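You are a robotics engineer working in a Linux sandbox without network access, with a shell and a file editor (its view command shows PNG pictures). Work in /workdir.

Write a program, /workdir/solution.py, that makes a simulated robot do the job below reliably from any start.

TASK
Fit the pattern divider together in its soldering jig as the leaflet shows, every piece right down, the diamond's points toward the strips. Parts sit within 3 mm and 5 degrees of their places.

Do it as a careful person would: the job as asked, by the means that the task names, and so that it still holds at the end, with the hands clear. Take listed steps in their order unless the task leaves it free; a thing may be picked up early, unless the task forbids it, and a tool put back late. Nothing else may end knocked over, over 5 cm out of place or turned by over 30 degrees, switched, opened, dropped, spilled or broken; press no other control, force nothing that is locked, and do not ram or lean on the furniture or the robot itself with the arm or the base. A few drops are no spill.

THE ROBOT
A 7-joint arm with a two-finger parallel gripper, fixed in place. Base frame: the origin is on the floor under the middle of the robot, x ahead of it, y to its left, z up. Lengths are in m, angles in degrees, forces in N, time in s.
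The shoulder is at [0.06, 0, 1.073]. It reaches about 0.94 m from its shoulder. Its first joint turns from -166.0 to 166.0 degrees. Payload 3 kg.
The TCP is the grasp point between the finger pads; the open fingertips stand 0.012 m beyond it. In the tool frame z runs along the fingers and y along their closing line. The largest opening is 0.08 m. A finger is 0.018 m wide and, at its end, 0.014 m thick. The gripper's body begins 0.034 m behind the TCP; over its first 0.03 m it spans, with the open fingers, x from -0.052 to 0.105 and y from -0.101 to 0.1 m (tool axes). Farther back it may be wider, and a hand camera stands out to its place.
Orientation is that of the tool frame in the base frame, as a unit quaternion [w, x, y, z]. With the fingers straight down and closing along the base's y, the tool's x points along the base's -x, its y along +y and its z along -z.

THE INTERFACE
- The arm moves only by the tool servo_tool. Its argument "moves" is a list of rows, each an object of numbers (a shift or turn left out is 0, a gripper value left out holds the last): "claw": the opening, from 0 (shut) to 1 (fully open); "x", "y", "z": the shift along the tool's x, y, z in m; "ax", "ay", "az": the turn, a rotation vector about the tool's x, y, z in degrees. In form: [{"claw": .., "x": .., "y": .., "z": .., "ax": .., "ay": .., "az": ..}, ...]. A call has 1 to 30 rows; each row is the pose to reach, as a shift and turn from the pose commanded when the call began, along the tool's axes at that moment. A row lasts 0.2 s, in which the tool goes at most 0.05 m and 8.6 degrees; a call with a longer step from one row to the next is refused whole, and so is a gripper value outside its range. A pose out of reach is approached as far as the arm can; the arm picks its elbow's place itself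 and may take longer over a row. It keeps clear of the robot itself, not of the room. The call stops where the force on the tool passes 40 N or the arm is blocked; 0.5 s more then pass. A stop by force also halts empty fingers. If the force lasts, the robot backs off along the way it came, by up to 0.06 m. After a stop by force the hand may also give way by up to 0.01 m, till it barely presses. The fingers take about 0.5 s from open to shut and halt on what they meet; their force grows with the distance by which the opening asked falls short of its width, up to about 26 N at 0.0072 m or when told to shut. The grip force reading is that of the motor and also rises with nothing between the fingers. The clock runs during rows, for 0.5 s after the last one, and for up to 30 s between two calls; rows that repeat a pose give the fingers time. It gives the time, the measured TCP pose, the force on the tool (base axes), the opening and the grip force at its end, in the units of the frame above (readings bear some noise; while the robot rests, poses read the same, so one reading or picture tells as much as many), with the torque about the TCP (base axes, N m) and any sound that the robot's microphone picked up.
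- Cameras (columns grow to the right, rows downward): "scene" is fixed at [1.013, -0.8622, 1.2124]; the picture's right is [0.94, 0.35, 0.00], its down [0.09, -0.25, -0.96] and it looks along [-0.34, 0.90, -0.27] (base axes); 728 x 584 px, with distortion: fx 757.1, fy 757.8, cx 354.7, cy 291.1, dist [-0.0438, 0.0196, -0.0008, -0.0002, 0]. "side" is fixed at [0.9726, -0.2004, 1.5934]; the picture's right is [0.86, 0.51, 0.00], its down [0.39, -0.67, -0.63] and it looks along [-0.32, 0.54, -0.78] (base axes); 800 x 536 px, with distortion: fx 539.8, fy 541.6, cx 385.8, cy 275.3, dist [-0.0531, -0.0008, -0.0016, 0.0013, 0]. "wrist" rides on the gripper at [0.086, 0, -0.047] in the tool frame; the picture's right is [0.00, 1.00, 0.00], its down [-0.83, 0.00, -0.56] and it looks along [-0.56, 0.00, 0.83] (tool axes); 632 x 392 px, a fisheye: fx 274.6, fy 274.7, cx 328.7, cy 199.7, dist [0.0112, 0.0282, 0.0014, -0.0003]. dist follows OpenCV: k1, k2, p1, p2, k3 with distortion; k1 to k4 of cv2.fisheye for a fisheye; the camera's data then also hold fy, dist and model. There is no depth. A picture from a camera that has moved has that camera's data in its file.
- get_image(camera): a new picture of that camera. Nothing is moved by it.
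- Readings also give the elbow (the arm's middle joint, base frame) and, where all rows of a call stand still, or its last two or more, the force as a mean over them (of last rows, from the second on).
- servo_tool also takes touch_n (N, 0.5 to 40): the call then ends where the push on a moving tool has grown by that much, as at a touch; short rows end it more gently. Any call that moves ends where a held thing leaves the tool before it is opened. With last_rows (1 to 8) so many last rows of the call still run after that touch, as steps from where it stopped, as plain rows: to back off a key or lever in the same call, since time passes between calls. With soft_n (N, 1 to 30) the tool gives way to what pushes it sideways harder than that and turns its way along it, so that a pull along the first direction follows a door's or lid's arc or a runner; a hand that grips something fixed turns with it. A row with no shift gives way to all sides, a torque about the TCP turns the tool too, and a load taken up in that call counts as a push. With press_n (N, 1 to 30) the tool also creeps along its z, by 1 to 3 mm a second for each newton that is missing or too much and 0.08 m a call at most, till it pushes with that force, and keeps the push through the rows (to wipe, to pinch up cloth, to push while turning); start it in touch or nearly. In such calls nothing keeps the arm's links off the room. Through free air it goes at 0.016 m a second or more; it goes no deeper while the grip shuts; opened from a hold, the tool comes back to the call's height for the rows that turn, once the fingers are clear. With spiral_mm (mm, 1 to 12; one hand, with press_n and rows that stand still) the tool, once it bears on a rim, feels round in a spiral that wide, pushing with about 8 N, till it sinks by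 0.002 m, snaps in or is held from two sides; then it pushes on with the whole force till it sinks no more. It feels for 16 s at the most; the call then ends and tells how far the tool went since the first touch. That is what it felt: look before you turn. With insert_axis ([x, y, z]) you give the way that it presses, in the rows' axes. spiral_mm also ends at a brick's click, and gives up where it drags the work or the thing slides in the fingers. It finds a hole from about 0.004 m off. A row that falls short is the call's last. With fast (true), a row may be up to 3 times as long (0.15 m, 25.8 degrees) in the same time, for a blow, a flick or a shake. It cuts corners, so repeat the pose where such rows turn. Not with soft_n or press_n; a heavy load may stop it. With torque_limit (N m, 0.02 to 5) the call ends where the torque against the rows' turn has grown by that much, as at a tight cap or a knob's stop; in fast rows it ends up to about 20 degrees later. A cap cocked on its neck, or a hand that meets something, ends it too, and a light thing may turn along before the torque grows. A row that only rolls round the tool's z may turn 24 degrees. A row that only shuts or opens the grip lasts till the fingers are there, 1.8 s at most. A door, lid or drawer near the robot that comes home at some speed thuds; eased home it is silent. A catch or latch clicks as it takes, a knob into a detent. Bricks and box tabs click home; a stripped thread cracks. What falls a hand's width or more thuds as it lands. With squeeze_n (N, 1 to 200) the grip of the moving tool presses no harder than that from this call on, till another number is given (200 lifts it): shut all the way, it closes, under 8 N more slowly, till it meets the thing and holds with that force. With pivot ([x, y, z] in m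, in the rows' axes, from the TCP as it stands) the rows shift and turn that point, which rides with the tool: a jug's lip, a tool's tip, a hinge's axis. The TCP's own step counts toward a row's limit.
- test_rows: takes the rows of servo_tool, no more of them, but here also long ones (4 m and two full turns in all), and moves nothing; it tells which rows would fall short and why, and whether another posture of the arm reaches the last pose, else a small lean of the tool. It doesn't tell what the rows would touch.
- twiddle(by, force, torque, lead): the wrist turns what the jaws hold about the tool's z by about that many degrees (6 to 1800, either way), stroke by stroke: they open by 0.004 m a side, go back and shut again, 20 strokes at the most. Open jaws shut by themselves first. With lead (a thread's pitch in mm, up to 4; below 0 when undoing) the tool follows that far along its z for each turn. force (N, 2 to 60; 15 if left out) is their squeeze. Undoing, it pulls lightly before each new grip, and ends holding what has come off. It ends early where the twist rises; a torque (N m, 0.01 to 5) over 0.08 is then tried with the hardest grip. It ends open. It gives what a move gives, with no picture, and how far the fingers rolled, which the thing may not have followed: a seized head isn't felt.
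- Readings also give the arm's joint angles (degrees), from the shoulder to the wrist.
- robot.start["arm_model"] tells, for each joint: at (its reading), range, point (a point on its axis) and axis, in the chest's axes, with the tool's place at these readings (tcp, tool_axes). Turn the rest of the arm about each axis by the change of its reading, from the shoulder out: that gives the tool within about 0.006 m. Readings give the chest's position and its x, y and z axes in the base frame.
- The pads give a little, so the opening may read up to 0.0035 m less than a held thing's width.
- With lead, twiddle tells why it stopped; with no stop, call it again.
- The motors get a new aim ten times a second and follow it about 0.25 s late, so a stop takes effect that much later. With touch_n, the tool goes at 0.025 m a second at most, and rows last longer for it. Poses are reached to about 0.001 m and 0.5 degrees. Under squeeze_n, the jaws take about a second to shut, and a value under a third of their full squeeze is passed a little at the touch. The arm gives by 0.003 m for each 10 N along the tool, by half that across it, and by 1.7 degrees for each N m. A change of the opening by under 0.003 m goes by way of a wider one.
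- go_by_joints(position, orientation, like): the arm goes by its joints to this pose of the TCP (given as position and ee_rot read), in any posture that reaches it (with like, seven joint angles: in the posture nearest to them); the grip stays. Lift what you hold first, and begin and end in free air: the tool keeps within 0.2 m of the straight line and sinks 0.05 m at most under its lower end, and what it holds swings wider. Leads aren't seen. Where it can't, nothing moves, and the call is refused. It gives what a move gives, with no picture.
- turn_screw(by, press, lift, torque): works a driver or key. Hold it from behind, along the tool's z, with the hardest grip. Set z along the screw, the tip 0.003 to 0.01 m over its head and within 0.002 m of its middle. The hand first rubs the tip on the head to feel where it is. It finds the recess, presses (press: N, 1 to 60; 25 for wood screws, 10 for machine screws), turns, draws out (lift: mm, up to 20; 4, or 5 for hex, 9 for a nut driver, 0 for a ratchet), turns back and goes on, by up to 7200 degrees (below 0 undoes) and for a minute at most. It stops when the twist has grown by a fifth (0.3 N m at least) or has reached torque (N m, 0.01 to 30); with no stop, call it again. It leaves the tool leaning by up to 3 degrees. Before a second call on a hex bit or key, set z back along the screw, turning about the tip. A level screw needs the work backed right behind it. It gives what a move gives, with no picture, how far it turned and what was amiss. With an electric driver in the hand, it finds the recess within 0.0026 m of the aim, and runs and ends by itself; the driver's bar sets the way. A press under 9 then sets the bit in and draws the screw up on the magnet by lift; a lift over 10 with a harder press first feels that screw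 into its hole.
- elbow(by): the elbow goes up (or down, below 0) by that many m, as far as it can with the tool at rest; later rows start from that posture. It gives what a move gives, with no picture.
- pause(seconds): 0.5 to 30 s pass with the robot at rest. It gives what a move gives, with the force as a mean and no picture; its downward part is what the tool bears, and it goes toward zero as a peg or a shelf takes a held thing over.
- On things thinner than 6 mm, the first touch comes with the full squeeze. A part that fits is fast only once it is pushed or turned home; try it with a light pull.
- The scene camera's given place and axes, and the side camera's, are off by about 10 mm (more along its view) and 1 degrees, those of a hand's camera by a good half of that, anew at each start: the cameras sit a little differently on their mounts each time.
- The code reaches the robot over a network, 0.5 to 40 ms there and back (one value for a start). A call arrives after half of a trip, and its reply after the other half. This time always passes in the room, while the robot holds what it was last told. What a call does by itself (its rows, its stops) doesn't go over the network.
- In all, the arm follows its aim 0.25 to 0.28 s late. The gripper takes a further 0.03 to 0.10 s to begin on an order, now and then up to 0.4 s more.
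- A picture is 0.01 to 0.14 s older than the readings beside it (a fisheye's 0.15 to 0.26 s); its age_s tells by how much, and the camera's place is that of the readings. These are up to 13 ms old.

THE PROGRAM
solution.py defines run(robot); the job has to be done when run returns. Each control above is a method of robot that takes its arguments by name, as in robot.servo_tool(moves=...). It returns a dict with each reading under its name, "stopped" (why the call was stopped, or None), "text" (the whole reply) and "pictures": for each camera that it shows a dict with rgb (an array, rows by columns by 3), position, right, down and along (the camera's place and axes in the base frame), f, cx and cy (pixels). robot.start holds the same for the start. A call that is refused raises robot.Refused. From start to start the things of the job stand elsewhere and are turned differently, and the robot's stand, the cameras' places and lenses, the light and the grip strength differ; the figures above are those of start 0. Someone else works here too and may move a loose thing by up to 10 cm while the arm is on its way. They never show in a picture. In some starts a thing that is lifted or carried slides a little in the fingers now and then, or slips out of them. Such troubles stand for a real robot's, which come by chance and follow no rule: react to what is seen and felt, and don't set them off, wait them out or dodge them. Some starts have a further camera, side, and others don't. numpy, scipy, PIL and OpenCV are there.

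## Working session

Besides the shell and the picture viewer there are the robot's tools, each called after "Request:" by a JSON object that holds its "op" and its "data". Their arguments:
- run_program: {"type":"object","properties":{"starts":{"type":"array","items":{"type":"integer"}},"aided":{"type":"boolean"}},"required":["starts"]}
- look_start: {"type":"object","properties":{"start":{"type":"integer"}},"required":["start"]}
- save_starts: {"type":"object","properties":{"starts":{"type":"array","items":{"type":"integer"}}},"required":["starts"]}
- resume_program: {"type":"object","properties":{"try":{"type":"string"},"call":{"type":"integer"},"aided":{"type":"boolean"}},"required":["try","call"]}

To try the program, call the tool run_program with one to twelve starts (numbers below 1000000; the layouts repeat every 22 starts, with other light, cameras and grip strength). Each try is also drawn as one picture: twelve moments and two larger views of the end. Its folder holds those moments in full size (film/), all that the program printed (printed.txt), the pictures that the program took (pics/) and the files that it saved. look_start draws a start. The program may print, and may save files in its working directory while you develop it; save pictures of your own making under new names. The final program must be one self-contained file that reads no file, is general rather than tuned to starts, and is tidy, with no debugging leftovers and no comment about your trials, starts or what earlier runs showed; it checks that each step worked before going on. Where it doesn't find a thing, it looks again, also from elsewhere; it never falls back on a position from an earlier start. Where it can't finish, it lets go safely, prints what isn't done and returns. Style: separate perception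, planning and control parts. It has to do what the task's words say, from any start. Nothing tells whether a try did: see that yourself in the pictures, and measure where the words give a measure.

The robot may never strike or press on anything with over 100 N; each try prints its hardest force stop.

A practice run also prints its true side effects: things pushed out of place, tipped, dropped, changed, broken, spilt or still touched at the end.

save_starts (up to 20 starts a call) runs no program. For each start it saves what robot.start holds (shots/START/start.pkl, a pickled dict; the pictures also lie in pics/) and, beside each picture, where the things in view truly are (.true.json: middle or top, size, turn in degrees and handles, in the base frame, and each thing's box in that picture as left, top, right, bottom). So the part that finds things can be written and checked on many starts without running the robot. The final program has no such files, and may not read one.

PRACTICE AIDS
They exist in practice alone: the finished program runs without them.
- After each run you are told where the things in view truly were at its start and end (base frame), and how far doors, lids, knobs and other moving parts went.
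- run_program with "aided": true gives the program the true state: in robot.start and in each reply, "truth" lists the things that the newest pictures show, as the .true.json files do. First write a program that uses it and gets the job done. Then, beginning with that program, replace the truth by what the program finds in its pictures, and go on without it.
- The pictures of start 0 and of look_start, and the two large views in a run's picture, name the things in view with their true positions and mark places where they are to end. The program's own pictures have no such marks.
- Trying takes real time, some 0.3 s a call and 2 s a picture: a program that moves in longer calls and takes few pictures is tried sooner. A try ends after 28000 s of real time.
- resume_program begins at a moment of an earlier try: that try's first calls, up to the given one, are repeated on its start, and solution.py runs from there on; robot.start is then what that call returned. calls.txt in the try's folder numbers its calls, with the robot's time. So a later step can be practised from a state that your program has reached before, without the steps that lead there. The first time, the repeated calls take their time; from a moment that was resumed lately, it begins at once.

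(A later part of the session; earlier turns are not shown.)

```bash
cd /workdir && cat src/c_percep.py src/d1_fit.py
```

```text
# =============================================================================================
# Perception
# =============================================================================================

@dataclass
class Mount:
    """What is learned about a camera during the run."""
    error: np.ndarray = field(default_factory=lambda: np.eye(4))    # its true pose in the reported
    grey: np.ndarray = field(default_factory=lambda: np.zeros(2))   # the hues of a grey thing


class View:
    """One picture with its camera. A hand picture also knows the tool's pose and opening."""

    def __init__(self, picture, mount=None, tool=None, opening=0.0):
        self.rgb = np.asarray(picture["rgb"], np.uint8)
        axes = np.array([picture["right"], picture["down"], picture["along"]], float).T
        self.reported = frame(Rotation.from_matrix(axes).as_matrix(), picture["position"])
        self.mount, self.tool, self.opening = mount or Mount(), tool, opening
        self.focal = np.array([picture["f"], picture.get("fy", picture["f"])])
        self.centre = np.array([picture["cx"], picture["cy"]])
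        self.dist = np.array(picture.get("dist", np.zeros(5)), float)
        self.fisheye = picture.get("model") == "fisheye"
        self.blind = None       # a picture that is 1 where the view is to be ignored
        self.cache = {}

    @property
    def camera(self):
        return self.reported @ self.mount.error

    @property
    def eye(self):
        return self.camera[:3, 3]

    def lens(self, angle):
        return 1 + sum(k * angle ** (2 * i + 2) for i, k in enumerate(self.dist[:4]))

    def project(self, points):
        """Pixels of the points, and which of them lie inside the picture."""
        local = apply(invert(self.camera), points)
        radius = np.maximum(np.hypot(local[..., 0], local[..., 1]), 1e-9)
        angle = np.arctan2(radius, local[..., 2])
        if self.fisheye:
            spread = angle * self.lens(angle)
        else:
            slope = np.tan(np.minimum(angle, 1.2))
            spread = slope * (1 + self.dist[0] * slope ** 2 + self.dist[1] * slope ** 4)
        pixels = local[..., :2] * (spread / radius)[..., None] * self.focal + self.centre
        inside = (angle < 1.08) & np.all((pixels > 2) & (pixels < np.array(self.rgb.shape[1::-1]) - 3), -1)
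        return pixels, inside if self.blind is None else inside & (sample(self.blind, pixels) == 0)

    def rays(self, pixels):
        """Directions of fisheye pixels, in camera axes."""
        offset = (pixels - self.centre) / self.focal
        spread = angle = np.linalg.norm(offset, axis=-1, keepdims=True)
        for _ in range(8):
            angle = spread / self.lens(angle)
        return np.concatenate([unit(offset) * np.sin(angle), np.cos(angle)], -1)

    def hand(self):
        """What of the hand may stand in the picture."""
        if self.tool is None:
            return Boxes()
        if "hand" not in self.cache:
            body = Boxes.spanning((-30, 30, -104, 104, -70, -33))
            self.cache["hand"] = Boxes.union([finger_boxes(self.opening, 1.5 * MM), body])
        return self.cache["hand"].placed(self.tool)

    def usable(self):
        """A picture that is 1 where the scene shows, and 0 at the hand and the lens's rim."""
        if "usable" not in self.cache:
            mask = np.ones(self.rgb.shape[:2], np.float32)
            if self.tool is not None:
                rows, columns = np.mgrid[0:mask.shape[0]:4, 0:mask.shape[1]:4]
                rays = self.rays(np.stack([columns, rows], -1).reshape(-1, 2) + 1.5)
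                hidden = self.hand().hide(apply(self.camera, rays * 0.25), self.eye) | (rays[:, 2] < 0.47)
                hidden = ndimage.binary_dilation(hidden.reshape(rows.shape), iterations=2)
                mask -= np.kron(hidden, np.ones((4, 4)))[:mask.shape[0], :mask.shape[1]]
            self.cache["usable"] = mask
        return self.cache["usable"]

    def tone(self):
        """The picture in logarithms, so that contrasts do not depend on the light."""
        if "tone" not in self.cache:
            self.cache["tone"] = np.log(cv2.GaussianBlur(self.rgb.astype(np.float32), (0, 0), 0.5) + 20)
        return self.cache["tone"]

    def hues(self):
        """Redness and yellowness of each pixel."""
        logs = np.log(cv2.GaussianBlur(self.rgb.astype(np.float32), (0, 0), 0.7) + 4)
        return (logs[..., :2] - logs[..., 1:] - self.mount.grey).astype(np.float32)

    def colour(self, name):
        """How well each pixel matches a material, from 0 to 1."""
        if name not in self.cache:
            red, yellow = np.moveaxis(self.hues(), -1, 0)
            margins = {"copper": (red - 0.5, yellow - 0.45 * red, 1.7 * red - yellow),
                       "red": (red - 0.7, 0.45 * red - yellow),
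                       "brass": (yellow - 0.65, yellow - 1.7 * red),
                       "tin": (0.22 - red, 0.3 - yellow)}[name]
            self.cache[name] = np.clip(np.min(margins, axis=0) / 0.15 + 0.5, 0, 1)
        return self.cache[name]

    def discounting(self, colour, boxes):
        """A copy of the view in which a colour is unknown wherever the boxes account for it."""
        mask = np.zeros(self.rgb.shape[:2], np.uint8)
        for pixels, inside in zip(*self.project(boxes.corners())):
            if inside.any():
                cv2.fillConvexPoly(mask, cv2.convexHull(np.round(pixels).astype(np.int32)), 1)
        other = copy.copy(self)
        other.cache = {**self.cache, colour: np.where(cv2.dilate(mask, None, iterations=2), np.nan, self.colour(colour))}
        return other

    def read_colour(self, colour, points):
        values, seen = self.read(self.colour(colour), points)
        return np.nan_to_num(values), seen & ~np.isnan(values)

    def slopes(self):
        """Products of the tones' gradients: along columns squared, mixed, along rows squared."""
        if "slopes" not in self.cache:
            x, y = (cv2.Sobel(self.tone(), -1, *order, scale=1 / 8) for order in ((1, 0), (0, 1)))
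            self.cache["slopes"] = np.stack([np.sum(a * b, 2) for a, b in ((x, x), (x, y), (y, y))], -1)
        return self.cache["slopes"]

    def read(self, image, points):
        """The image's values at points in space, and which of the points the view shows."""
        pixels, inside = self.project(points)
        return sample(image, pixels), inside & (sample(self.usable(), pixels) > 0.9)


def sample(image, pixels):
    """The image's values at pixels of any shape, interpolated."""
    flat = np.asarray(pixels, np.float32).reshape(-1, 2)
    padded = np.pad(flat, ((0, 1024 - len(flat) % 1024), (0, 0))).reshape(-1, 1024, 2)
    values = cv2.remap(image, padded, None, cv2.INTER_LINEAR, borderMode=cv2.BORDER_REPLICATE)
    return values.reshape(-1, *image.shape[2:])[:len(flat)].reshape(*np.shape(pixels)[:-1], *image.shape[2:])


def plan_grid(middle, half_size, cell, height):
    """Points of a level square, as rows along y by columns along x."""
    ticks = np.arange(-half_size, half_size, cell)
    x, y = np.meshgrid(middle[0] + ticks, middle[1] + ticks)
    return np.stack([x, y, np.full_like(x, height)], -1)


def features(view, middle):
    """Small marks around middle, seen from above: their places on the level, rays and looks."""
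    if "features" not in view.cache:
        grid = plan_grid(middle, 0.36, 0.75 * MM, middle[2])
        plan, seen = view.read(cv2.cvtColor(view.rgb, cv2.COLOR_RGB2GRAY), grid)
        sift = cv2.SIFT_create(2500, contrastThreshold=0.008)
        keys, looks = sift.detectAndCompute(plan, ndimage.minimum_filter(seen, 15).astype(np.uint8))
        small = [i for i, key in enumerate(keys) if key.size < 10]
        view.cache["features"] = None
        if len(small) > 2:
            spots = sample(grid.astype(np.float32), np.array([keys[i].pt for i in small]) - 0.25)
            view.cache["features"] = spots, view.rays(view.project(spots)[0]), looks[small]
    return view.cache["features"]


def calibrate_mount(views, middle):
    """Set the views' mount so that marks around middle agree between them. Returns the marks' places."""
    cameras, rays = [], []
    for one, other in itertools.combinations([view for view in views if features(view, middle)], 2):
        (spots, ways, looks), (other_spots, other_ways, other_looks) = (features(v, middle) for v in (one, other))
        for best, second in cv2.BFMatcher().knnMatch(looks, other_looks, k=2):
            i, j = best.queryIdx, best.trainIdx
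            if best.distance < 0.72 * second.distance and np.linalg.norm(spots[i] - other_spots[j]) < 0.12:
                cameras.append((one.reported, other.reported))
                rays.append((ways[i], other_ways[j]))
    if len(rays) < 60:
        return np.zeros((0, 3))
    cameras, rays = np.array(cameras), np.array(rays)

    def sight_lines(step):
        poses = cameras @ nudge(np.eye(4), step)
        ways = np.einsum("nkij,nkj->nki", poses[..., :3, :3], rays)
        return poses[:, 0, :3, 3], poses[:, 1, :3, 3] - poses[:, 0, :3, 3], ways[:, 0], ways[:, 1]

    def misses(step):
        _, base, first, second = sight_lines(step)
        lever = np.sqrt(np.sum(np.cross(base, first) ** 2 + np.cross(base, second) ** 2, axis=1))
        return np.sum(base * np.cross(first, second), axis=1) / lever * views[0].focal[0]

    step, usual = np.zeros(6), np.array([4, 4, 10, 8, 8, 8]) * 0.001
    for scale in (5, 1, 0.3):
        step = optimize.least_squares(lambda s: np.r_[misses(s), 0.15 * s / usual], step, loss="cauchy",
                                      f_scale=scale, x_scale=MM).x
    views[0].mount.error = nudge(np.eye(4), step)
    for view in views:
        view.cache.pop("usable", None)
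    eye, base, first, second = sight_lines(step)
    normal = np.cross(first, second)
    depth = np.sum(np.cross(base, second) * normal, axis=1) / np.sum(normal ** 2, axis=1)
    good = (np.abs(misses(step)) < 0.5) & (np.linalg.norm(normal, axis=1) > 0.3)
    marks = (eye + first * depth[:, None])[good]
    return marks[cKDTree(marks).query_ball_point(marks, 0.015, return_length=True) > 3]


def reading_bias(views):
    """By how much the tool's position readings differ from the camera's, along the floor."""
    equations = [np.c_[view.tool[:3, :3], -np.eye(3)[:, :2]] for view in views]
    offsets = [view.reported[:3, 3] - apply(view.tool, CAMERA_PLACE) for view in views]
    return np.r_[np.linalg.lstsq(np.concatenate(equations), np.concatenate(offsets), rcond=None)[0][3:], 0]


# How far a fit may stray from its first pose: shifts (m), then turns (rad), in the part's axes.
FREE = np.array([1.0, 1.0, 1.0, 10.0, 10.0, 10.0])
LEVEL = np.array([1.0, 1.0, 1.0, 1e-5, 1e-5, 10.0])
SLIDING = np.array([1.0, 1.0, 1e-5, 1e-5, 1e-5, 10.0])
FLAT = np.array([0.003, 0.003, 1e-5, 1e-5, 1e-5, 0.02])
SLOTTED = np.array([0.002, 0.0007, 0.0001, 0.05, 0.001, 0.005])
STANDING = np.array([0.002, 0.002, 0.0001, 0.001, 0.001, 0.3])
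PINCHED = np.array([0.003, 0.0005, 0.005, 0.005, 0.05, 0.005])
NEAR = np.array([0.001, 0.001, 0.001, 0.05, 0.03, 0.03])


@dataclass
class Fit:
    shape: Shape
    pose: np.ndarray
    score: float = 0.0      # the share of the visible edges that the pictures confirm
    detail: float = 0.0     # the same for those edges that do not run along the shape's x axis
    colour: float = 0.0     # the share of the visible surface that has the shape's colours
    seen: float = 0.0       # the length of the visible edges, in pixels
    witnesses: int = 0      # the number of views that show a fair part of the shape

    @property
    def merit(self):
        return self.score * self.detail * min(self.colour, 0.6) * self.seen / (self.seen + 50)


def visible_edges(edges, pose, view, blockers):
    """The edge samples that show in a view: indices, pixels, pixel normals, slopes and weights.

    A slope tells how many pixels the sample moves along its normal for a step of the part.
    """
    points = apply(pose, edges[:, 0])
    facing = np.einsum("nij,nj->ni", edges[:, 2:], unit(apply(invert(pose), view.eye) - edges[:, 0]))
    outline = facing[:, 0] * facing[:, 1] < 0
    crease = (facing.min(1) > 0) & (np.sum(edges[:, 2] * edges[:, 3], 1) < 0.8)
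    pixels, inside = view.project(points)
    index = np.flatnonzero((outline | crease) & inside)
    index = index[~blockers.hide(points[index], view.eye)]
    pixels = pixels[index]
    moved = view.project(points[index, None] + 0.1 * MM * pose[:3, :3].T)[0]
    flow = (moved - pixels[:, None]) / (0.1 * MM)
    along = np.einsum("ni,nij->nj", edges[index, 1], flow)
    normals = unit(along)[:, ::-1] * (1, -1)
    slopes = np.einsum("nij,nj->ni", flow, normals)
    weights = np.minimum(np.linalg.norm(along, axis=1) * 2.5 * MM, 5) * np.where(outline[index], 1.0, 0.5)
    return index, pixels, normals, np.c_[slopes, np.cross(edges[index, 0], slopes)], weights


def edge_peaks(view, pixels, normals, reach, count=4):
    """Offsets and strengths (0 to 1) of the picture's edges across each sample."""
    offsets = np.arange(-reach - 1, reach + 1.1, 0.5)
    spots = pixels[:, None] + offsets[:, None] * normals[:, None]
    side = 1.2 * normals[:, None, ::-1] * (1, -1)
    tones = sum(sample(view.tone(), spots + k * side) for k in (-1, 0, 1)) / 3
    steep = np.linalg.norm(np.exp(tones[:, 2:]) - np.exp(tones[:, :-2]), axis=2)
    before, here, after = steep[:, :-2], steep[:, 1:-1], steep[:, 2:]
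    peak = (here >= before) & (here > after)
    places = offsets[2:-2] + peak * 0.25 * (before - after) / np.minimum(before - 2 * here + after, -1e-6)
    contrast = np.sum((tones[:, 3:-1] - tones[:, 1:-3]) ** 2, axis=2)
    strengths = peak * contrast / (contrast + 0.06 ** 2)
    best = np.argsort(-strengths, axis=1)[:, :count]
    return np.take_along_axis(places, best, 1), np.take_along_axis(strengths, best, 1)


def fit_edges(shape, pose, views, others=None, slack=FREE, reaches=(8, 3), thin=1):
    """Move a shape from its supposed pose until its edges lie on those of the pictures."""
    prior, edges, others = pose, shape.edges[::thin], others or Boxes()
    if shape is RING:
        slack = np.r_[slack[:5], 1e-5]
    for reach in reaches:
        rows = []
        for view in views:
            blockers = Boxes.union([shape.boxes.placed(pose), view.hand(), others])
            index, pixels, normals, slopes, weights = visible_edges(edges, pose, view, blockers)
            if len(pixels):
                rows.append((index, slopes, weights * thin, *edge_peaks(view, pixels, normals, reach)))
        if not rows:
            return Fit(shape, pose)
        index, slopes, weights, places, strengths = map(np.concatenate, zip(*rows))
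        strayed, step = difference(np.eye(4), invert(prior) @ pose), np.zeros(6)
        damping = np.repeat((1 / 0.02, 1 / 0.5), 3) ** 2
        for spread in np.geomspace(reach / 2.2, max(reach / 6, 0.6), 10):
            claims = strengths * np.exp(-0.5 * ((places - (slopes @ step)[:, None]) / spread) ** 2)
            claims *= (weights / (claims.sum(1) + 0.15) / (30 * spread ** 2))[:, None]
            normal = slopes.T * claims.sum(1) @ slopes + np.diag(slack ** -2.0 + damping)
            step = np.linalg.solve(normal, slopes.T @ np.sum(claims * places, 1) - strayed / slack ** 2)
        pose = pose @ nudge(np.eye(4), step)
    hits = np.max(strengths * np.exp(-0.5 * ((places - (slopes @ step)[:, None]) / 0.8) ** 2), axis=1)
    crosswise = weights * (np.abs(edges[index, 1, 0]) < 0.9)
    colour = colour_match(shape, pose, views, others) if thin == 1 else 0.0
    return Fit(shape, pose, hits @ weights / weights.sum(), hits @ crosswise / max(crosswise.sum(), 1), colour,
               weights.sum(), sum(row[2].sum() > 60 for row in rows))
```

```bash
cd /workdir && cat src/d2_find.py src/d3_world.py
```

```text
def ring_kernel(inner, outer, cell, sector=None):
    """Averaging weights over a ring, or over one sixth of it."""
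    y, x = np.mgrid[-1:1:complex(2 * int(outer / cell) + 1), -1:1:complex(2 * int(outer / cell) + 1)] * outer
    kernel = (np.hypot(x, y) >= inner) & (np.hypot(x, y) <= outer)
    if sector is not None:
        kernel &= np.abs(wrap(np.degrees(np.arctan2(y, x)) - 60 * sector)) <= 30
    return kernel.astype(np.float32) / kernel.sum()


def dark_squares(views, grid):
    """Points of a level grid, the likeliest first, where a dark jig may lie on lighter ground."""
    cell = grid[0, 1, 0] - grid[0, 0, 0]
    votes = np.zeros(grid.shape[:2])
    for view in views:
        tones, seen = view.read(view.tone(), grid)
        light, seen = tones[..., 0], seen.astype(np.float32)

        def mean(values, kernel):
            share = cv2.filter2D(seen, -1, kernel, borderType=cv2.BORDER_CONSTANT)
            total = cv2.filter2D(values * seen, -1, kernel, borderType=cv2.BORDER_CONSTANT)
            return np.where(share > 0.3, total / np.maximum(share, 0.3), np.nan)

        disc = ring_kernel(0, 0.08, cell)
        inner = mean(light, disc)
        spread = np.sqrt(np.maximum(mean(light ** 2, disc) - inner ** 2, 0))
        around = np.min([mean(light, ring_kernel(0.135, 0.17, cell, k)) for k in range(6)], axis=0)
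        votes += np.fmax(around - inner - spread, 0)
    peaks = (votes == ndimage.maximum_filter(votes, int(0.2 / cell))) & (votes > 0.05)
    return grid[peaks][np.argsort(-votes[peaks])]


def floor_level(marks, place):
    """The place at the height of the marks around it, if there are enough of them."""
    heights = marks[np.linalg.norm((marks - place)[:, :2], axis=1) < 0.08, 2]
    return np.r_[place[:2], np.median(heights) if len(heights) > 5 else place[2]]


def find_jig(views, floor, others=None, slack=LEVEL):
    """Fit the jig to the darkest square outline near a point of its floor."""
    cell = 4 * MM
    grid = plan_grid(floor, 0.28, cell, floor[2])
    tones, seen = map(np.array, zip(*[view.read(view.tone(), grid) for view in views]))
    light = np.ma.median(np.ma.array(tones[..., 0], mask=~seen), axis=0)
    light = np.ma.filled(light - np.ma.median(light), 0).astype(np.float32)
    angles, contrasts = range(0, 90, 4), []
    for angle in angles:
        extent = np.abs(apply(turn("z", -angle), plan_grid((0, 0), 0.18, cell, 0))).max(-1)
        inner, outer = (extent > 0.08) & (extent < 0.102), (extent > 0.106) & (extent < 0.122)
        contrasts.append(cv2.filter2D(light, -1, outer / outer.sum() - inner / inner.sum()))
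    contrasts = np.where(np.linalg.norm(grid - floor, axis=2) < 0.14, contrasts, -np.inf)
    best, row, column = np.unravel_index(contrasts.argmax(), contrasts.shape)
    pose = shift(*grid[row, column] - JIG_FLOOR * UP) @ turn("z", angles[best])
    fits = [fit_edges(JIG, raised(pose, rise * MM) @ turn("z", quarter), views, others, slack, (12, 6, 3), thin=2)
            for quarter in (0, 90) for rise in ((0, -12, 12) if slack is LEVEL else (0,))]
    pose = max(fits, key=lambda fit: fit.score).pose
    fits += [fit_edges(JIG, pose @ shift(x * MM), views, others, slack, (6, 3), thin=2) for x in (-9, -4, 4, 9)]
    return max(fits, key=lambda fit: fit.score)


def balance_colours(views, jig):
    """Take the empty jig's floor as grey."""
    floor = apply(jig, plan_grid((0, 0), 0.07, 5 * MM, JIG_FLOOR))
    hues = np.concatenate([values[seen] for values, seen in (v.read(v.hues(), floor) for v in views)])
    views[0].mount.grey = views[0].mount.grey + np.median(hues, axis=0)


def nearest_views(views, point, count=4):
    """The views that show a point from nearest by."""
    showing = [view for view in views if view.read(view.usable(), point[None])[1][0]]
    return sorted(showing, key=lambda view: np.linalg.norm(view.eye - point))[:count]


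def colour_votes(views, colour, points):
    """How well the views agree that the points have a colour."""
    values, seen = map(np.array, zip(*[view.read_colour(colour, points) for view in views]))
    return np.sum(values * seen, axis=0) / np.maximum(seen.sum(0), min(2, len(views)))


def colour_match(shape, pose, views, others):
    """How much of a shape's visible surface shows its colours."""
    shares = []
    for colour, points in shape.patches.items():
        points, values = apply(pose, points), [0.0]
        for view in views:
            found, seen = view.read_colour(colour, points)
            values.extend(found[seen & ~others.hide(points, view.eye)])
        shares.append(np.mean(values))
    return np.mean(shares)


def colour_spots(views, colour, ground, half_size):
    """Where lumps of a colour lie on or just above the ground, the plainest first."""
    grids = np.array([plan_grid(ground, half_size, 4 * MM, ground[2] + z * MM) for z in range(2, 96, 8)])
    mass = ndimage.gaussian_filter(np.maximum(colour_votes(views, colour, grids) - 0.3, 0) ** 2, (1, 4, 4))
    peaks = (mass == ndimage.maximum_filter(mass, (25, 9, 9))) & (mass > 0.008)
    return grids[peaks][np.argsort(-mass[peaks])][:14]


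def attitudes(shape):
    """Orientations near one of which a tube or the handle stands or lies."""
    if shape is HANDLE:
        return [turn("z", yaw) @ turn("y", pitch) @ turn("x", roll) for yaw in range(0, 180, 10)
                for pitch in (0, -12, 12) for roll in (0, -25, 25, -60, 60, -106, 106)]
    leans = [(0, 0)] + [(way, 28) for way in range(0, 360, 60)] + [(way, 60) for way in range(0, 360, 45)]
    leans += [(way, 90) for way in range(0, 180, 30)]
    spins = (0,) if shape is RING else (0, 30, 60)
    return [turn("z", way) @ turn("y", lean) @ turn("z", spin) for way, lean in leans for spin in spins]


def colour_guesses(shape, spot, views):
    """Poses around a spot in which the shape covers its colours in the pictures, the best first."""
    cell, steps = (4 * MM, 7) if shape is HANDLE else (2.5 * MM, 6)
    anchor = shape.patches[shape.colour].mean(0)
    half = int(np.linalg.norm(shape.skin - anchor, axis=1).max() / cell) + steps + 1
    size = 2 * half + 1
    volume = spot + (np.moveaxis(np.indices((size,) * 3), 0, -1) - half) * cell
    votes = {colour: colour_votes(views, colour, volume).ravel() for colour in shape.patches}
    moves = np.array(list(itertools.product(range(-steps, steps + 1), repeat=3)))
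    strides, guesses = np.array([size * size, size, 1]), []
    for attitude in attitudes(shape):
        pose = attitude @ shift(*-anchor)
        cells = {colour: np.round(apply(pose, points) / cell + half).astype(int) @ strides
                 for colour, points in shape.patches.items()}
        match = np.mean([votes[c][cells[c][:, None] + moves @ strides].mean(0) for c in cells], axis=0)
        guesses.append((match.max(), shift(*(spot + moves[match.argmax()] * cell)) @ pose))
    guesses.sort(key=lambda guess: -guess[0])
    return [pose for match, pose in guesses if match > max(0.3, 0.7 * guesses[0][0])]


def coloured_parts(shapes, views, ground, half_size, others):
    """Fits of the shapes to the lumps of their colour."""
    found = []
    for spot in colour_spots(views, shapes[0].colour, ground, half_size):
        near, boxes = nearest_views(views, spot), others.near(spot[None], 0.15)
        for shape in shapes:
            rough = [fit_edges(shape, pose, near[:3], boxes, reaches=(6, 4), thin=3)
                     for pose in colour_guesses(shape, spot, near)[:12 if shape is HANDLE else None]]
            for fit in sorted(rough, key=lambda fit: -fit.score)[:3]:
                found.append(fit_edges(shape, fit.pose, near, boxes, reaches=(5, 3)))
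    return found


def without_edges(view, things):
    """A copy of the view that ignores the edges of known things, given as (shape, pose)."""
    other = copy.copy(view)
    other.blind = np.zeros(view.rgb.shape[:2], np.uint8)
    for shape, pose in things:
        pixels, normals = visible_edges(shape.edges, pose, view, Boxes())[1:3]
        dashes = pixels[:, None] + np.array([[-2.5], [2.5]]) * normals[:, None, ::-1] * (1, -1)
        cv2.polylines(other.blind, np.round(dashes).astype(np.int32), False, 1, 2)
    return other


def edge_support(views, points, tangents):
    """How well the views show edges through the points and along the tangents, from 0 to 1."""
    total, count = 0.0, 0
    for view in views:
        slopes, seen = view.read(view.slopes(), points)
        x, y = np.moveaxis(unit(view.project(points + tangents * MM)[0] - view.project(points)[0]), -1, 0)
        along = np.maximum(slopes[..., 0] * x * x + 2 * slopes[..., 1] * x * y + slopes[..., 2] * y * y, 0)
        across = np.maximum(slopes[..., 0] + slopes[..., 2] - 5 * along, 0)
        total, count = total + seen * across / (across + 0.05 ** 2), count + seen
    return total / np.maximum(count, 2)


def straight_edges(view, grid):
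    """The straight edges that a view shows on a level grid, as the sight lines of their ends."""
    tones, seen = view.read(view.tone(), grid)
    detector, ends = cv2.createLineSegmentDetector(quant=1.5), [np.zeros((0, 2, 2))]
    for picture in (70 * (tones[..., 0] - 2.5), 200 * (tones[..., 0] - tones[..., 2]) + 30):
        lines = detector.detect(np.clip(picture, 0, 255).astype(np.uint8))[0]
        ends += [] if lines is None else [lines.reshape(-1, 2, 2)]
    ends = np.concatenate(ends)
    ends = ends[sample(seen.astype(np.float32), np.linspace(ends[:, 0], ends[:, 1], 9)).mean(0) > 0.45]
    points = sample(grid.astype(np.float32), ends)
    return unit(points[np.linalg.norm(points[:, 0] - points[:, 1], axis=1) > 22 * MM] - view.eye)


def long_lines(views, ground, half_size, count=80):
    """Long straight edges in space, not far above the ground: (middle, direction) of each."""
    grid = plan_grid(ground, half_size, 0.9 * MM, ground[2] + 0.015)
    edges, middles, ways = [(view.eye, straight_edges(view, grid)) for view in views], [], []
    for (eye, rays), (other_eye, other_rays) in itertools.combinations(edges, 2):
        planes, other_planes = (unit(np.cross(r[:, 0], r[:, 1])) for r in (rays, other_rays))
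        crossing = np.cross(planes[:, None], other_planes)
        i, j = np.nonzero((np.linalg.norm(crossing, axis=2) > 0.2) & (np.abs(unit(crossing)[..., 2]) < 0.35))
        way, spans = unit(crossing[i, j]), []
        for start, sights, through, plane in ((eye, rays[i], other_eye, other_planes[j]),
                                              (other_eye, other_rays[j], eye, planes[i])):
            depths = (plane @ (through - start))[:, None] / np.einsum("nki,ni->nk", sights, plane)
            spans.append(start + sights * depths[..., None])
        places = np.sort(np.einsum("snki,ni->snk", np.array(spans), way), axis=2)
        heights = spans[0][..., 2] - ground[2]
        good = (places[..., 1].min(0) - places[..., 0].max(0) > 0.015) & np.all(np.abs(heights - 0.03) < 0.045, 1)
        middles.extend(spans[0][good].mean(1))
        ways.extend(way[good])
    if not middles:
        return []
    middles, ways = np.array(middles), np.array(ways)
    steps = np.arange(-30, 31) * 5 * MM
    support = edge_support(views, middles[:, None] + steps[:, None] * ways[:, None], ways[:, None])
    means = ndimage.uniform_filter1d(support, 33, axis=1)[:, 16:-16]
    middles, lines = middles + ways * steps[16 + means.argmax(1), None], []
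    for k in np.argsort(-means.max(1)):
        ends = middles[k] + np.outer((-0.07, 0.07), ways[k])
        if len(lines) == count or means[k].max() < 0.3:
            break
        if all(np.linalg.norm(np.cross(ends - middle, way), axis=1).max() > 3.5 * MM for middle, way in lines):
            lines.append((middles[k], ways[k]))
    return lines


def strip_guesses(shape, line, views):
    """Poses of a strip with one long edge on a line, as (support of its other edges, pose), the best first."""
    (middle, way), half = line, shape.skin[:, 0].max()
    level = frame(np.c_[way, unit(np.cross(UP, way)), unit(np.cross(way, np.cross(UP, way)))], middle)
    poses = np.array([level @ turn("x", roll) @ shift(z=PART_HEIGHT / 2) for roll in range(0, 360, 6)])
    far_edge = np.c_[np.linspace(-0.07, 0.07, 15), np.zeros(15), np.full(15, PART_HEIGHT / 2)]
    widthways = edge_support(views, np.array([apply(pose, far_edge) for pose in poses]), way).mean(1)
    slides = np.arange(-30, 31, 1.5) * MM
    ends = np.array([(side * half, 0, z * MM) for side in (-1, 1) for z in (-8, -3, 3, 8)])
    guesses = []
    for k in signal.argrelmax(widthways, order=3, mode="wrap")[0]:
        points = apply(poses[k], ends) + slides[:, None, None] * way
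        lengthways = edge_support(views, points, poses[k][:3, 2]).mean(1)
        guesses.append((widthways[k] * lengthways.max(), poses[k] @ shift(slides[lengthways.argmax()])))
    return sorted(guesses, key=lambda guess: -guess[0])


def strip_parts(shape, views, ground, half_size, things, earlier=()):
    """Fits of a strip to those long edges that belong to no known thing and that earlier views lack."""
    views, earlier = nearest_views(views, ground, 5), nearest_views(earlier, ground, 5)
    fresh = [without_edges(view, things) for view in views]
    others = Boxes.union(other.boxes.placed(pose) for other, pose in things)
    guesses = []
    for middle, way in long_lines(fresh, ground, half_size):
        points = middle + np.outer(np.linspace(-0.07, 0.07, 29), way)
        if earlier and edge_support(earlier, points, way).mean() > 0.8 * edge_support(views, points, way).mean():
            continue
        for support, pose in strip_guesses(shape, (middle, way), views)[:2]:
            colour = colour_votes(views, shape.colour, apply(pose, shape.patches[shape.colour])).mean()
            skin = apply(pose, shape.skin)
            free = others.distance(skin, 0.01) > -4 * MM and skin[:, 2].min() > ground[2] - 0.016
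            if free and (earlier or abs(pose[2, 2]) > 0.93):
                guesses.append((support * colour, pose))
    return [fit_edges(shape, pose @ turn("x", flip), fresh, others, reaches=(5, 3))
            for _, pose in sorted(guesses, key=lambda guess: -guess[0])[:16] for flip in (0, 180)]


def find_rack(strip, views, ground, others):
    """The rack in which a fitted strip stands with its three fellows, and their mean merit."""
    shape, found = strip.shape, []
    foot = shift(*strip.pose[:2, 3], ground[2]) @ turn("z", heading(strip.pose[:3, 0]))
    views = nearest_views(views, foot[:3, 3], 6)
    for slot in RACK_SLOTS:
        rack = foot @ shift(y=-slot * MM)
        standing = [shape.boxes.placed(pose) for pose in rack_slots(rack)]
        rails = fit_edges(RACK, rack, views, Boxes.union([others, *standing]), FLAT, (5, 3))
        fits = [fit_edges(shape, pose, views, Boxes.union([others, RACK.boxes.placed(rails.pose),
                                                           *standing[:k], *standing[k + 1:]]), SLOTTED, (5, 3))
                for k, pose in enumerate(rack_slots(rails.pose))]
        found.append((np.mean([fit.merit for fit in fits]), rails.pose))
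    return max(found, key=lambda pair: pair[0])


@dataclass(eq=False)
class Part:
    shape: Shape
    pose: np.ndarray
    views: list             # the pictures that show it in this pose
    presses: int = 0        # how often it has been pressed and felt to be right down in its seat
    misses: int = 0         # how often it could not be taken from here

    @property
    def place(self):
        return self.pose[:3, 3]

    @property
    def points(self):
        return apply(self.pose, self.shape.skin)


def misfit(shape, pose, seat):
    """How far a part is from a seat: sideways (m), upward (m), in its lean and its turn (degrees)."""
    local = invert(seat) @ pose
    height = apply(local, shape.skin)[:, 2].max() - shape.skin[:, 2].max()
    lean = min(tilt(local), 180 - tilt(local)) if shape in TUBES else tilt(local)
    angle = 0.0 if shape is RING else abs(wrap(heading(local[:3, 0]), 90 if shape is DIAMOND else 180))
    return np.hypot(*local[:2, 3]), height, lean, angle


class World:
    """Where the things are, as far as the pictures have shown."""

    def __init__(self):
        self.jig = None
        self.racks = {}                     # by the shape of their strips
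        self.parts = []
        self.clutter = np.zeros((0, 3))     # points on other things that stand up from the bench
        self.first_views = []               # from before anything was moved
        self.quality = 1.0                  # the jig's score: what a right fit reaches with this camera
        self.vain_searches = 0              # after each, a fainter sight of a fallen strip will do

    @property
    def ground(self):
        return self.jig[2, 3]

    def things(self, but=()):
        fixed = [(JIG, self.jig)] if self.jig is not None and JIG not in but else []
        fixed += [(RACK, rack) for rack in self.racks.values()]
        return fixed + [(part.shape, part.pose) for part in self.parts if part not in but]

    def boxes(self, *but):
        return Boxes.union(shape.boxes.placed(pose) for shape, pose in self.things(but))

    def points(self, *but):
        return np.concatenate([self.clutter] + [apply(pose, shape.skin) for shape, pose in self.things(but)])

    def missing(self):
        """The shapes of which not all parts are known."""
        return [shape for shape in SEATS if sum(part.shape is shape for part in self.parts) < len(SEATS[shape])]

    def loose(self):
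        return [part for part in self.parts if self.seat_under(part) is None]

    def in_jig(self, part):
        return bool(np.all(np.abs(apply(invert(self.jig), part.points)[:, :2]) < 0.1, axis=1).any())

    def seat_under(self, part):
        """The seat that a part is in, though perhaps not right down."""
        for seat in SEATS[part.shape]:
            aside, height, lean, angle = misfit(part.shape, part.pose, self.jig @ seat)
            within = height < 0.6 * RIM[part.shape] and (angle < 12 or part.shape is DIAMOND)
            if within and aside < 6 * MM and lean < 18:
                return self.jig @ seat
        return None

    def is_home(self, part):
        """Whether a part is right down in a seat and turned as it should be."""
        seat = self.seat_under(part)
        if seat is None:
            return False
        _, height, _, angle = misfit(part.shape, part.pose, seat)
        return height < 2 * MM and angle < 2.5 + part.presses / 2

    def open_seats(self, shape):
        """The seats of a shape that lack a part which is home."""
        home = [part.place for part in self.parts if part.shape is shape and self.is_home(part)]
        seats = [self.jig @ seat for seat in SEATS[shape]]
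        return [seat for seat in seats if all(np.linalg.norm(seat[:3, 3] - place) > 0.02 for place in home)]

    def slot_under(self, part):
        """The rack's slot in which a strip stands."""
        for slot in [slot for rack in self.racks.values() for slot in rack_slots(rack) if part.shape in STRIPS]:
            aside, height, lean, angle = misfit(part.shape, part.pose, slot)
            if aside < 4 * MM and abs(height) < 2.5 * MM and lean < 18 and angle < 2:
                return slot
        return None

    def convincing(self, fit, score=0.72, detail=0.58, colour=0.25):
        return (fit.score > score * self.quality and fit.detail > detail * self.quality
                and fit.colour >= colour and fit.seen > 60)

    def confirm(self, part, views):
        """Check a part against new views and refine its pose. False if it is no longer there."""
        shape, others = part.shape, self.boxes(part)
        fit = fit_edges(shape, part.pose, views, others, NEAR, (7, 3))
        if not self.convincing(fit, 0.6, 0.4, 0):
            return False
        if len(views) == 1 and separation(fit.pose, part.pose)[0] < 2.5 * MM:
            views = (views + part.views)[:5]
        fit = fit_edges(shape, fit.pose, views, others, FREE if len(views) > 1 else NEAR, (4, 3))
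        berth = self.slot_under(part) if self.seat_under(part) is None else self.seat_under(part)
        if berth is not None:
            nearest = min(variants(shape, berth), key=lambda pose: separation(pose, part.pose)[1])
            if shape in TUBES:
                nearest = nearest @ turn("z", heading((invert(nearest) @ fit.pose)[:3, 0]))
            down = fit_edges(shape, nearest, views, others, STANDING if shape in TUBES else SLOTTED, (5, 3))
            if down.score > fit.score - 0.08 * self.quality * (1 + part.presses):
                fit = down
        part.pose, part.views = fit.pose, views
        return self.convincing(fit, 0.68, 0.45, 0)

    def move_jig(self, pose):
        """The jig takes the parts in it along."""
        for part in filter(self.in_jig, self.parts):
            part.pose, part.views = pose @ invert(self.jig) @ part.pose, []
        self.jig = pose

    def jig_in_place(self, view, held):
        """Whether one view shows the jig where it is thought to be."""
        fit = fit_edges(JIG, self.jig, [view], Boxes.union([self.boxes(JIG), held]), FLAT, (10, 5, 3))
        distance, angle = separation(fit.pose, self.jig)
        return fit.score > 0.75 * self.quality and distance < 1.6 * MM and angle < 0.8

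    def follow_jig(self, views):
        """Find the jig anew in several views. False if they do not show it."""
        others, floor = self.boxes(JIG), apply(self.jig, JIG_FLOOR * UP)
        fit = fit_edges(JIG, self.jig, views, others, FLAT, (5, 3))
        if fit.score < 0.9 * self.quality:
            pose = min(variants(JIG, find_jig(views, floor, None, SLIDING).pose),
                       key=lambda variant: separation(variant, self.jig)[1])
            rival = fit_edges(JIG, pose, views, others.placed(pose @ invert(self.jig)), FLAT, (5, 3))
            fit = rival if rival.score > fit.score + 0.05 else fit
        distance, angle = separation(fit.pose, self.jig)
        if fit.score > 0.7 * self.quality and (distance > MM or angle > 0.5):
            self.move_jig(fit.pose)
        return fit.score > 0.7 * self.quality

    def play(self, shape, seat, view, held):
        """How far the strips that guide a tube or the handle stand off from a seat, at their tops."""
        offset = np.zeros(3)
        for strip in self.parts if shape not in STRIPS else ():
            home = self.seat_under(strip)
            if strip.shape in STRIPS and home is not None:
                along, across, _ = apply(invert(home), seat[:3, 3])
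                span = GRID[3] if shape is HANDLE and strip.shape is LONG_STRIP else GRID[2]
                if abs(abs(across) - span * MM) < 5 * MM:
                    fit = fit_edges(strip.shape, home, [view], Boxes.union([self.boxes(strip), held]), SLOTTED, (4, 3))
                    top = apply(invert(home) @ fit.pose, (along, 0, PART_HEIGHT / 2))
                    offset += home[:3, 1] * np.clip(top[1], -2.5 * MM, 2.5 * MM) / 2
        return offset

    def adopt(self, fits, views):
        """Take the best convincing fits for missing parts, where nothing else is."""
        for fit in sorted(filter(self.convincing, fits), key=lambda fit: -fit.merit):
            part = Part(fit.shape, fit.pose, nearest_views(views, fit.pose[:3, 3]))
            shared = cKDTree(self.points()).query(part.points)[0] < 3.5 * MM
            gap, height = self.boxes().distance(part.points, 0.01), part.points[:, 2].min() - self.ground
            stable = fit.shape not in STRIPS or abs(tilt(fit.pose) - 90) < 25
            rests = gap > -4 * MM and height > -14 * MM and (gap < 5 * MM or stable and height < 5 * MM)
            if fit.shape in self.missing() and fit.witnesses > 1 and shared.mean() < 0.45 and rests:
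                self.parts.append(part)

    def find_strips(self, shape, views, ground, half_size):
        """Look in the rack's slots, then everywhere else."""
        if shape not in self.racks:
            strips = [fit for fit in strip_parts(shape, views, ground, half_size, self.things())
                      if self.convincing(fit) and tilt(fit.pose) < 20
                      and abs(fit.pose[2, 3] - PART_HEIGHT / 2 - self.ground) < 4 * MM]
            strips = sorted(strips, key=lambda fit: -fit.merit)[:2]
            merit, rack = max((find_rack(strip, views, ground, self.boxes()) for strip in strips),
                              key=lambda pair: pair[0], default=(0, None))
            if merit < 0.25 * self.quality ** 2:
                return
            self.racks[shape] = rack
        for slot in rack_slots(self.racks[shape]):
            near = nearest_views(views, slot[:3, 3], 5)
            if all(np.linalg.norm(part.place - slot[:3, 3]) > 6 * MM for part in self.parts):
                self.adopt([fit_edges(shape, slot, near, self.boxes(), SLOTTED, (5, 3))], near)
        if shape in self.missing():
            earlier = [view for view in self.first_views if view not in views]
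            bars = 0.95 - 0.11 * self.vain_searches, 0.85 - 0.13 * self.vain_searches
            self.adopt([fit for fit in strip_parts(shape, views, ground, half_size, self.things(), earlier)
                        if self.convincing(fit, *bars) and fit.seen > 400], views)

    def update(self, views, middle, half_size=0.2):
        """Check the known parts around middle against new views, and look there for missing ones."""
        ground = np.r_[middle[:2], self.ground]
        for part in list(self.parts):
            near = [view for view in nearest_views(views, part.place) if view not in part.views]
            if len(near) > 1 and np.linalg.norm(part.place - ground) < 0.7 * half_size:
                if not self.confirm(part, near):
                    self.parts.remove(part)
        for shapes in ([HANDLE], TUBES):
            wanted = [shape for shape in shapes if shape in self.missing()]
            if wanted:
                colour = wanted[0].colour
                known = Boxes.union(shape.boxes.placed(pose) for shape, pose in self.things() if shape.colour == colour)
                fresh = [view.discounting(colour, known) for view in views]
                self.adopt(coloured_parts(wanted, fresh, ground, half_size + 0.05, self.boxes()), views)
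        for shape in STRIPS:
            if shape in self.missing():
                self.find_strips(shape, views, ground, half_size)

    def note_clutter(self, marks):
        """Keep those marks as obstacles that stand clear of the ground and of the known things."""
        self.clutter = np.zeros((0, 3))
        apart = cKDTree(self.points()[:, :2]).query(marks[:, :2])[0] > 0.025
        self.clutter = marks[apart & (marks[:, 2] > self.ground + (0.015 if self.parts else 0.07))]

    def in_hand(self, shape, held, view):
        """A held part's pose in the tool's frame, after any slide. None if the view does not show it."""
        pose = view.tool @ held
        for pitches in ((0,), (-24, -12, 12, 24)):
            starts = [raised(view.tool @ turn("y", pitch) @ held, -drop * MM)
                      for pitch in pitches for drop in (0, 3, 6, 9, 12, 15)]
            fits = [fit_edges(shape, start, [view], None, PINCHED, (10, 5, 3)) for start in starts]
            fit = max(fits, key=lambda fit: fit.score - 2 * separation(fit.pose, pose)[0])
            if fit.score > 0.7 * self.quality:
                return invert(view.tool) @ fit.pose
        return None
```

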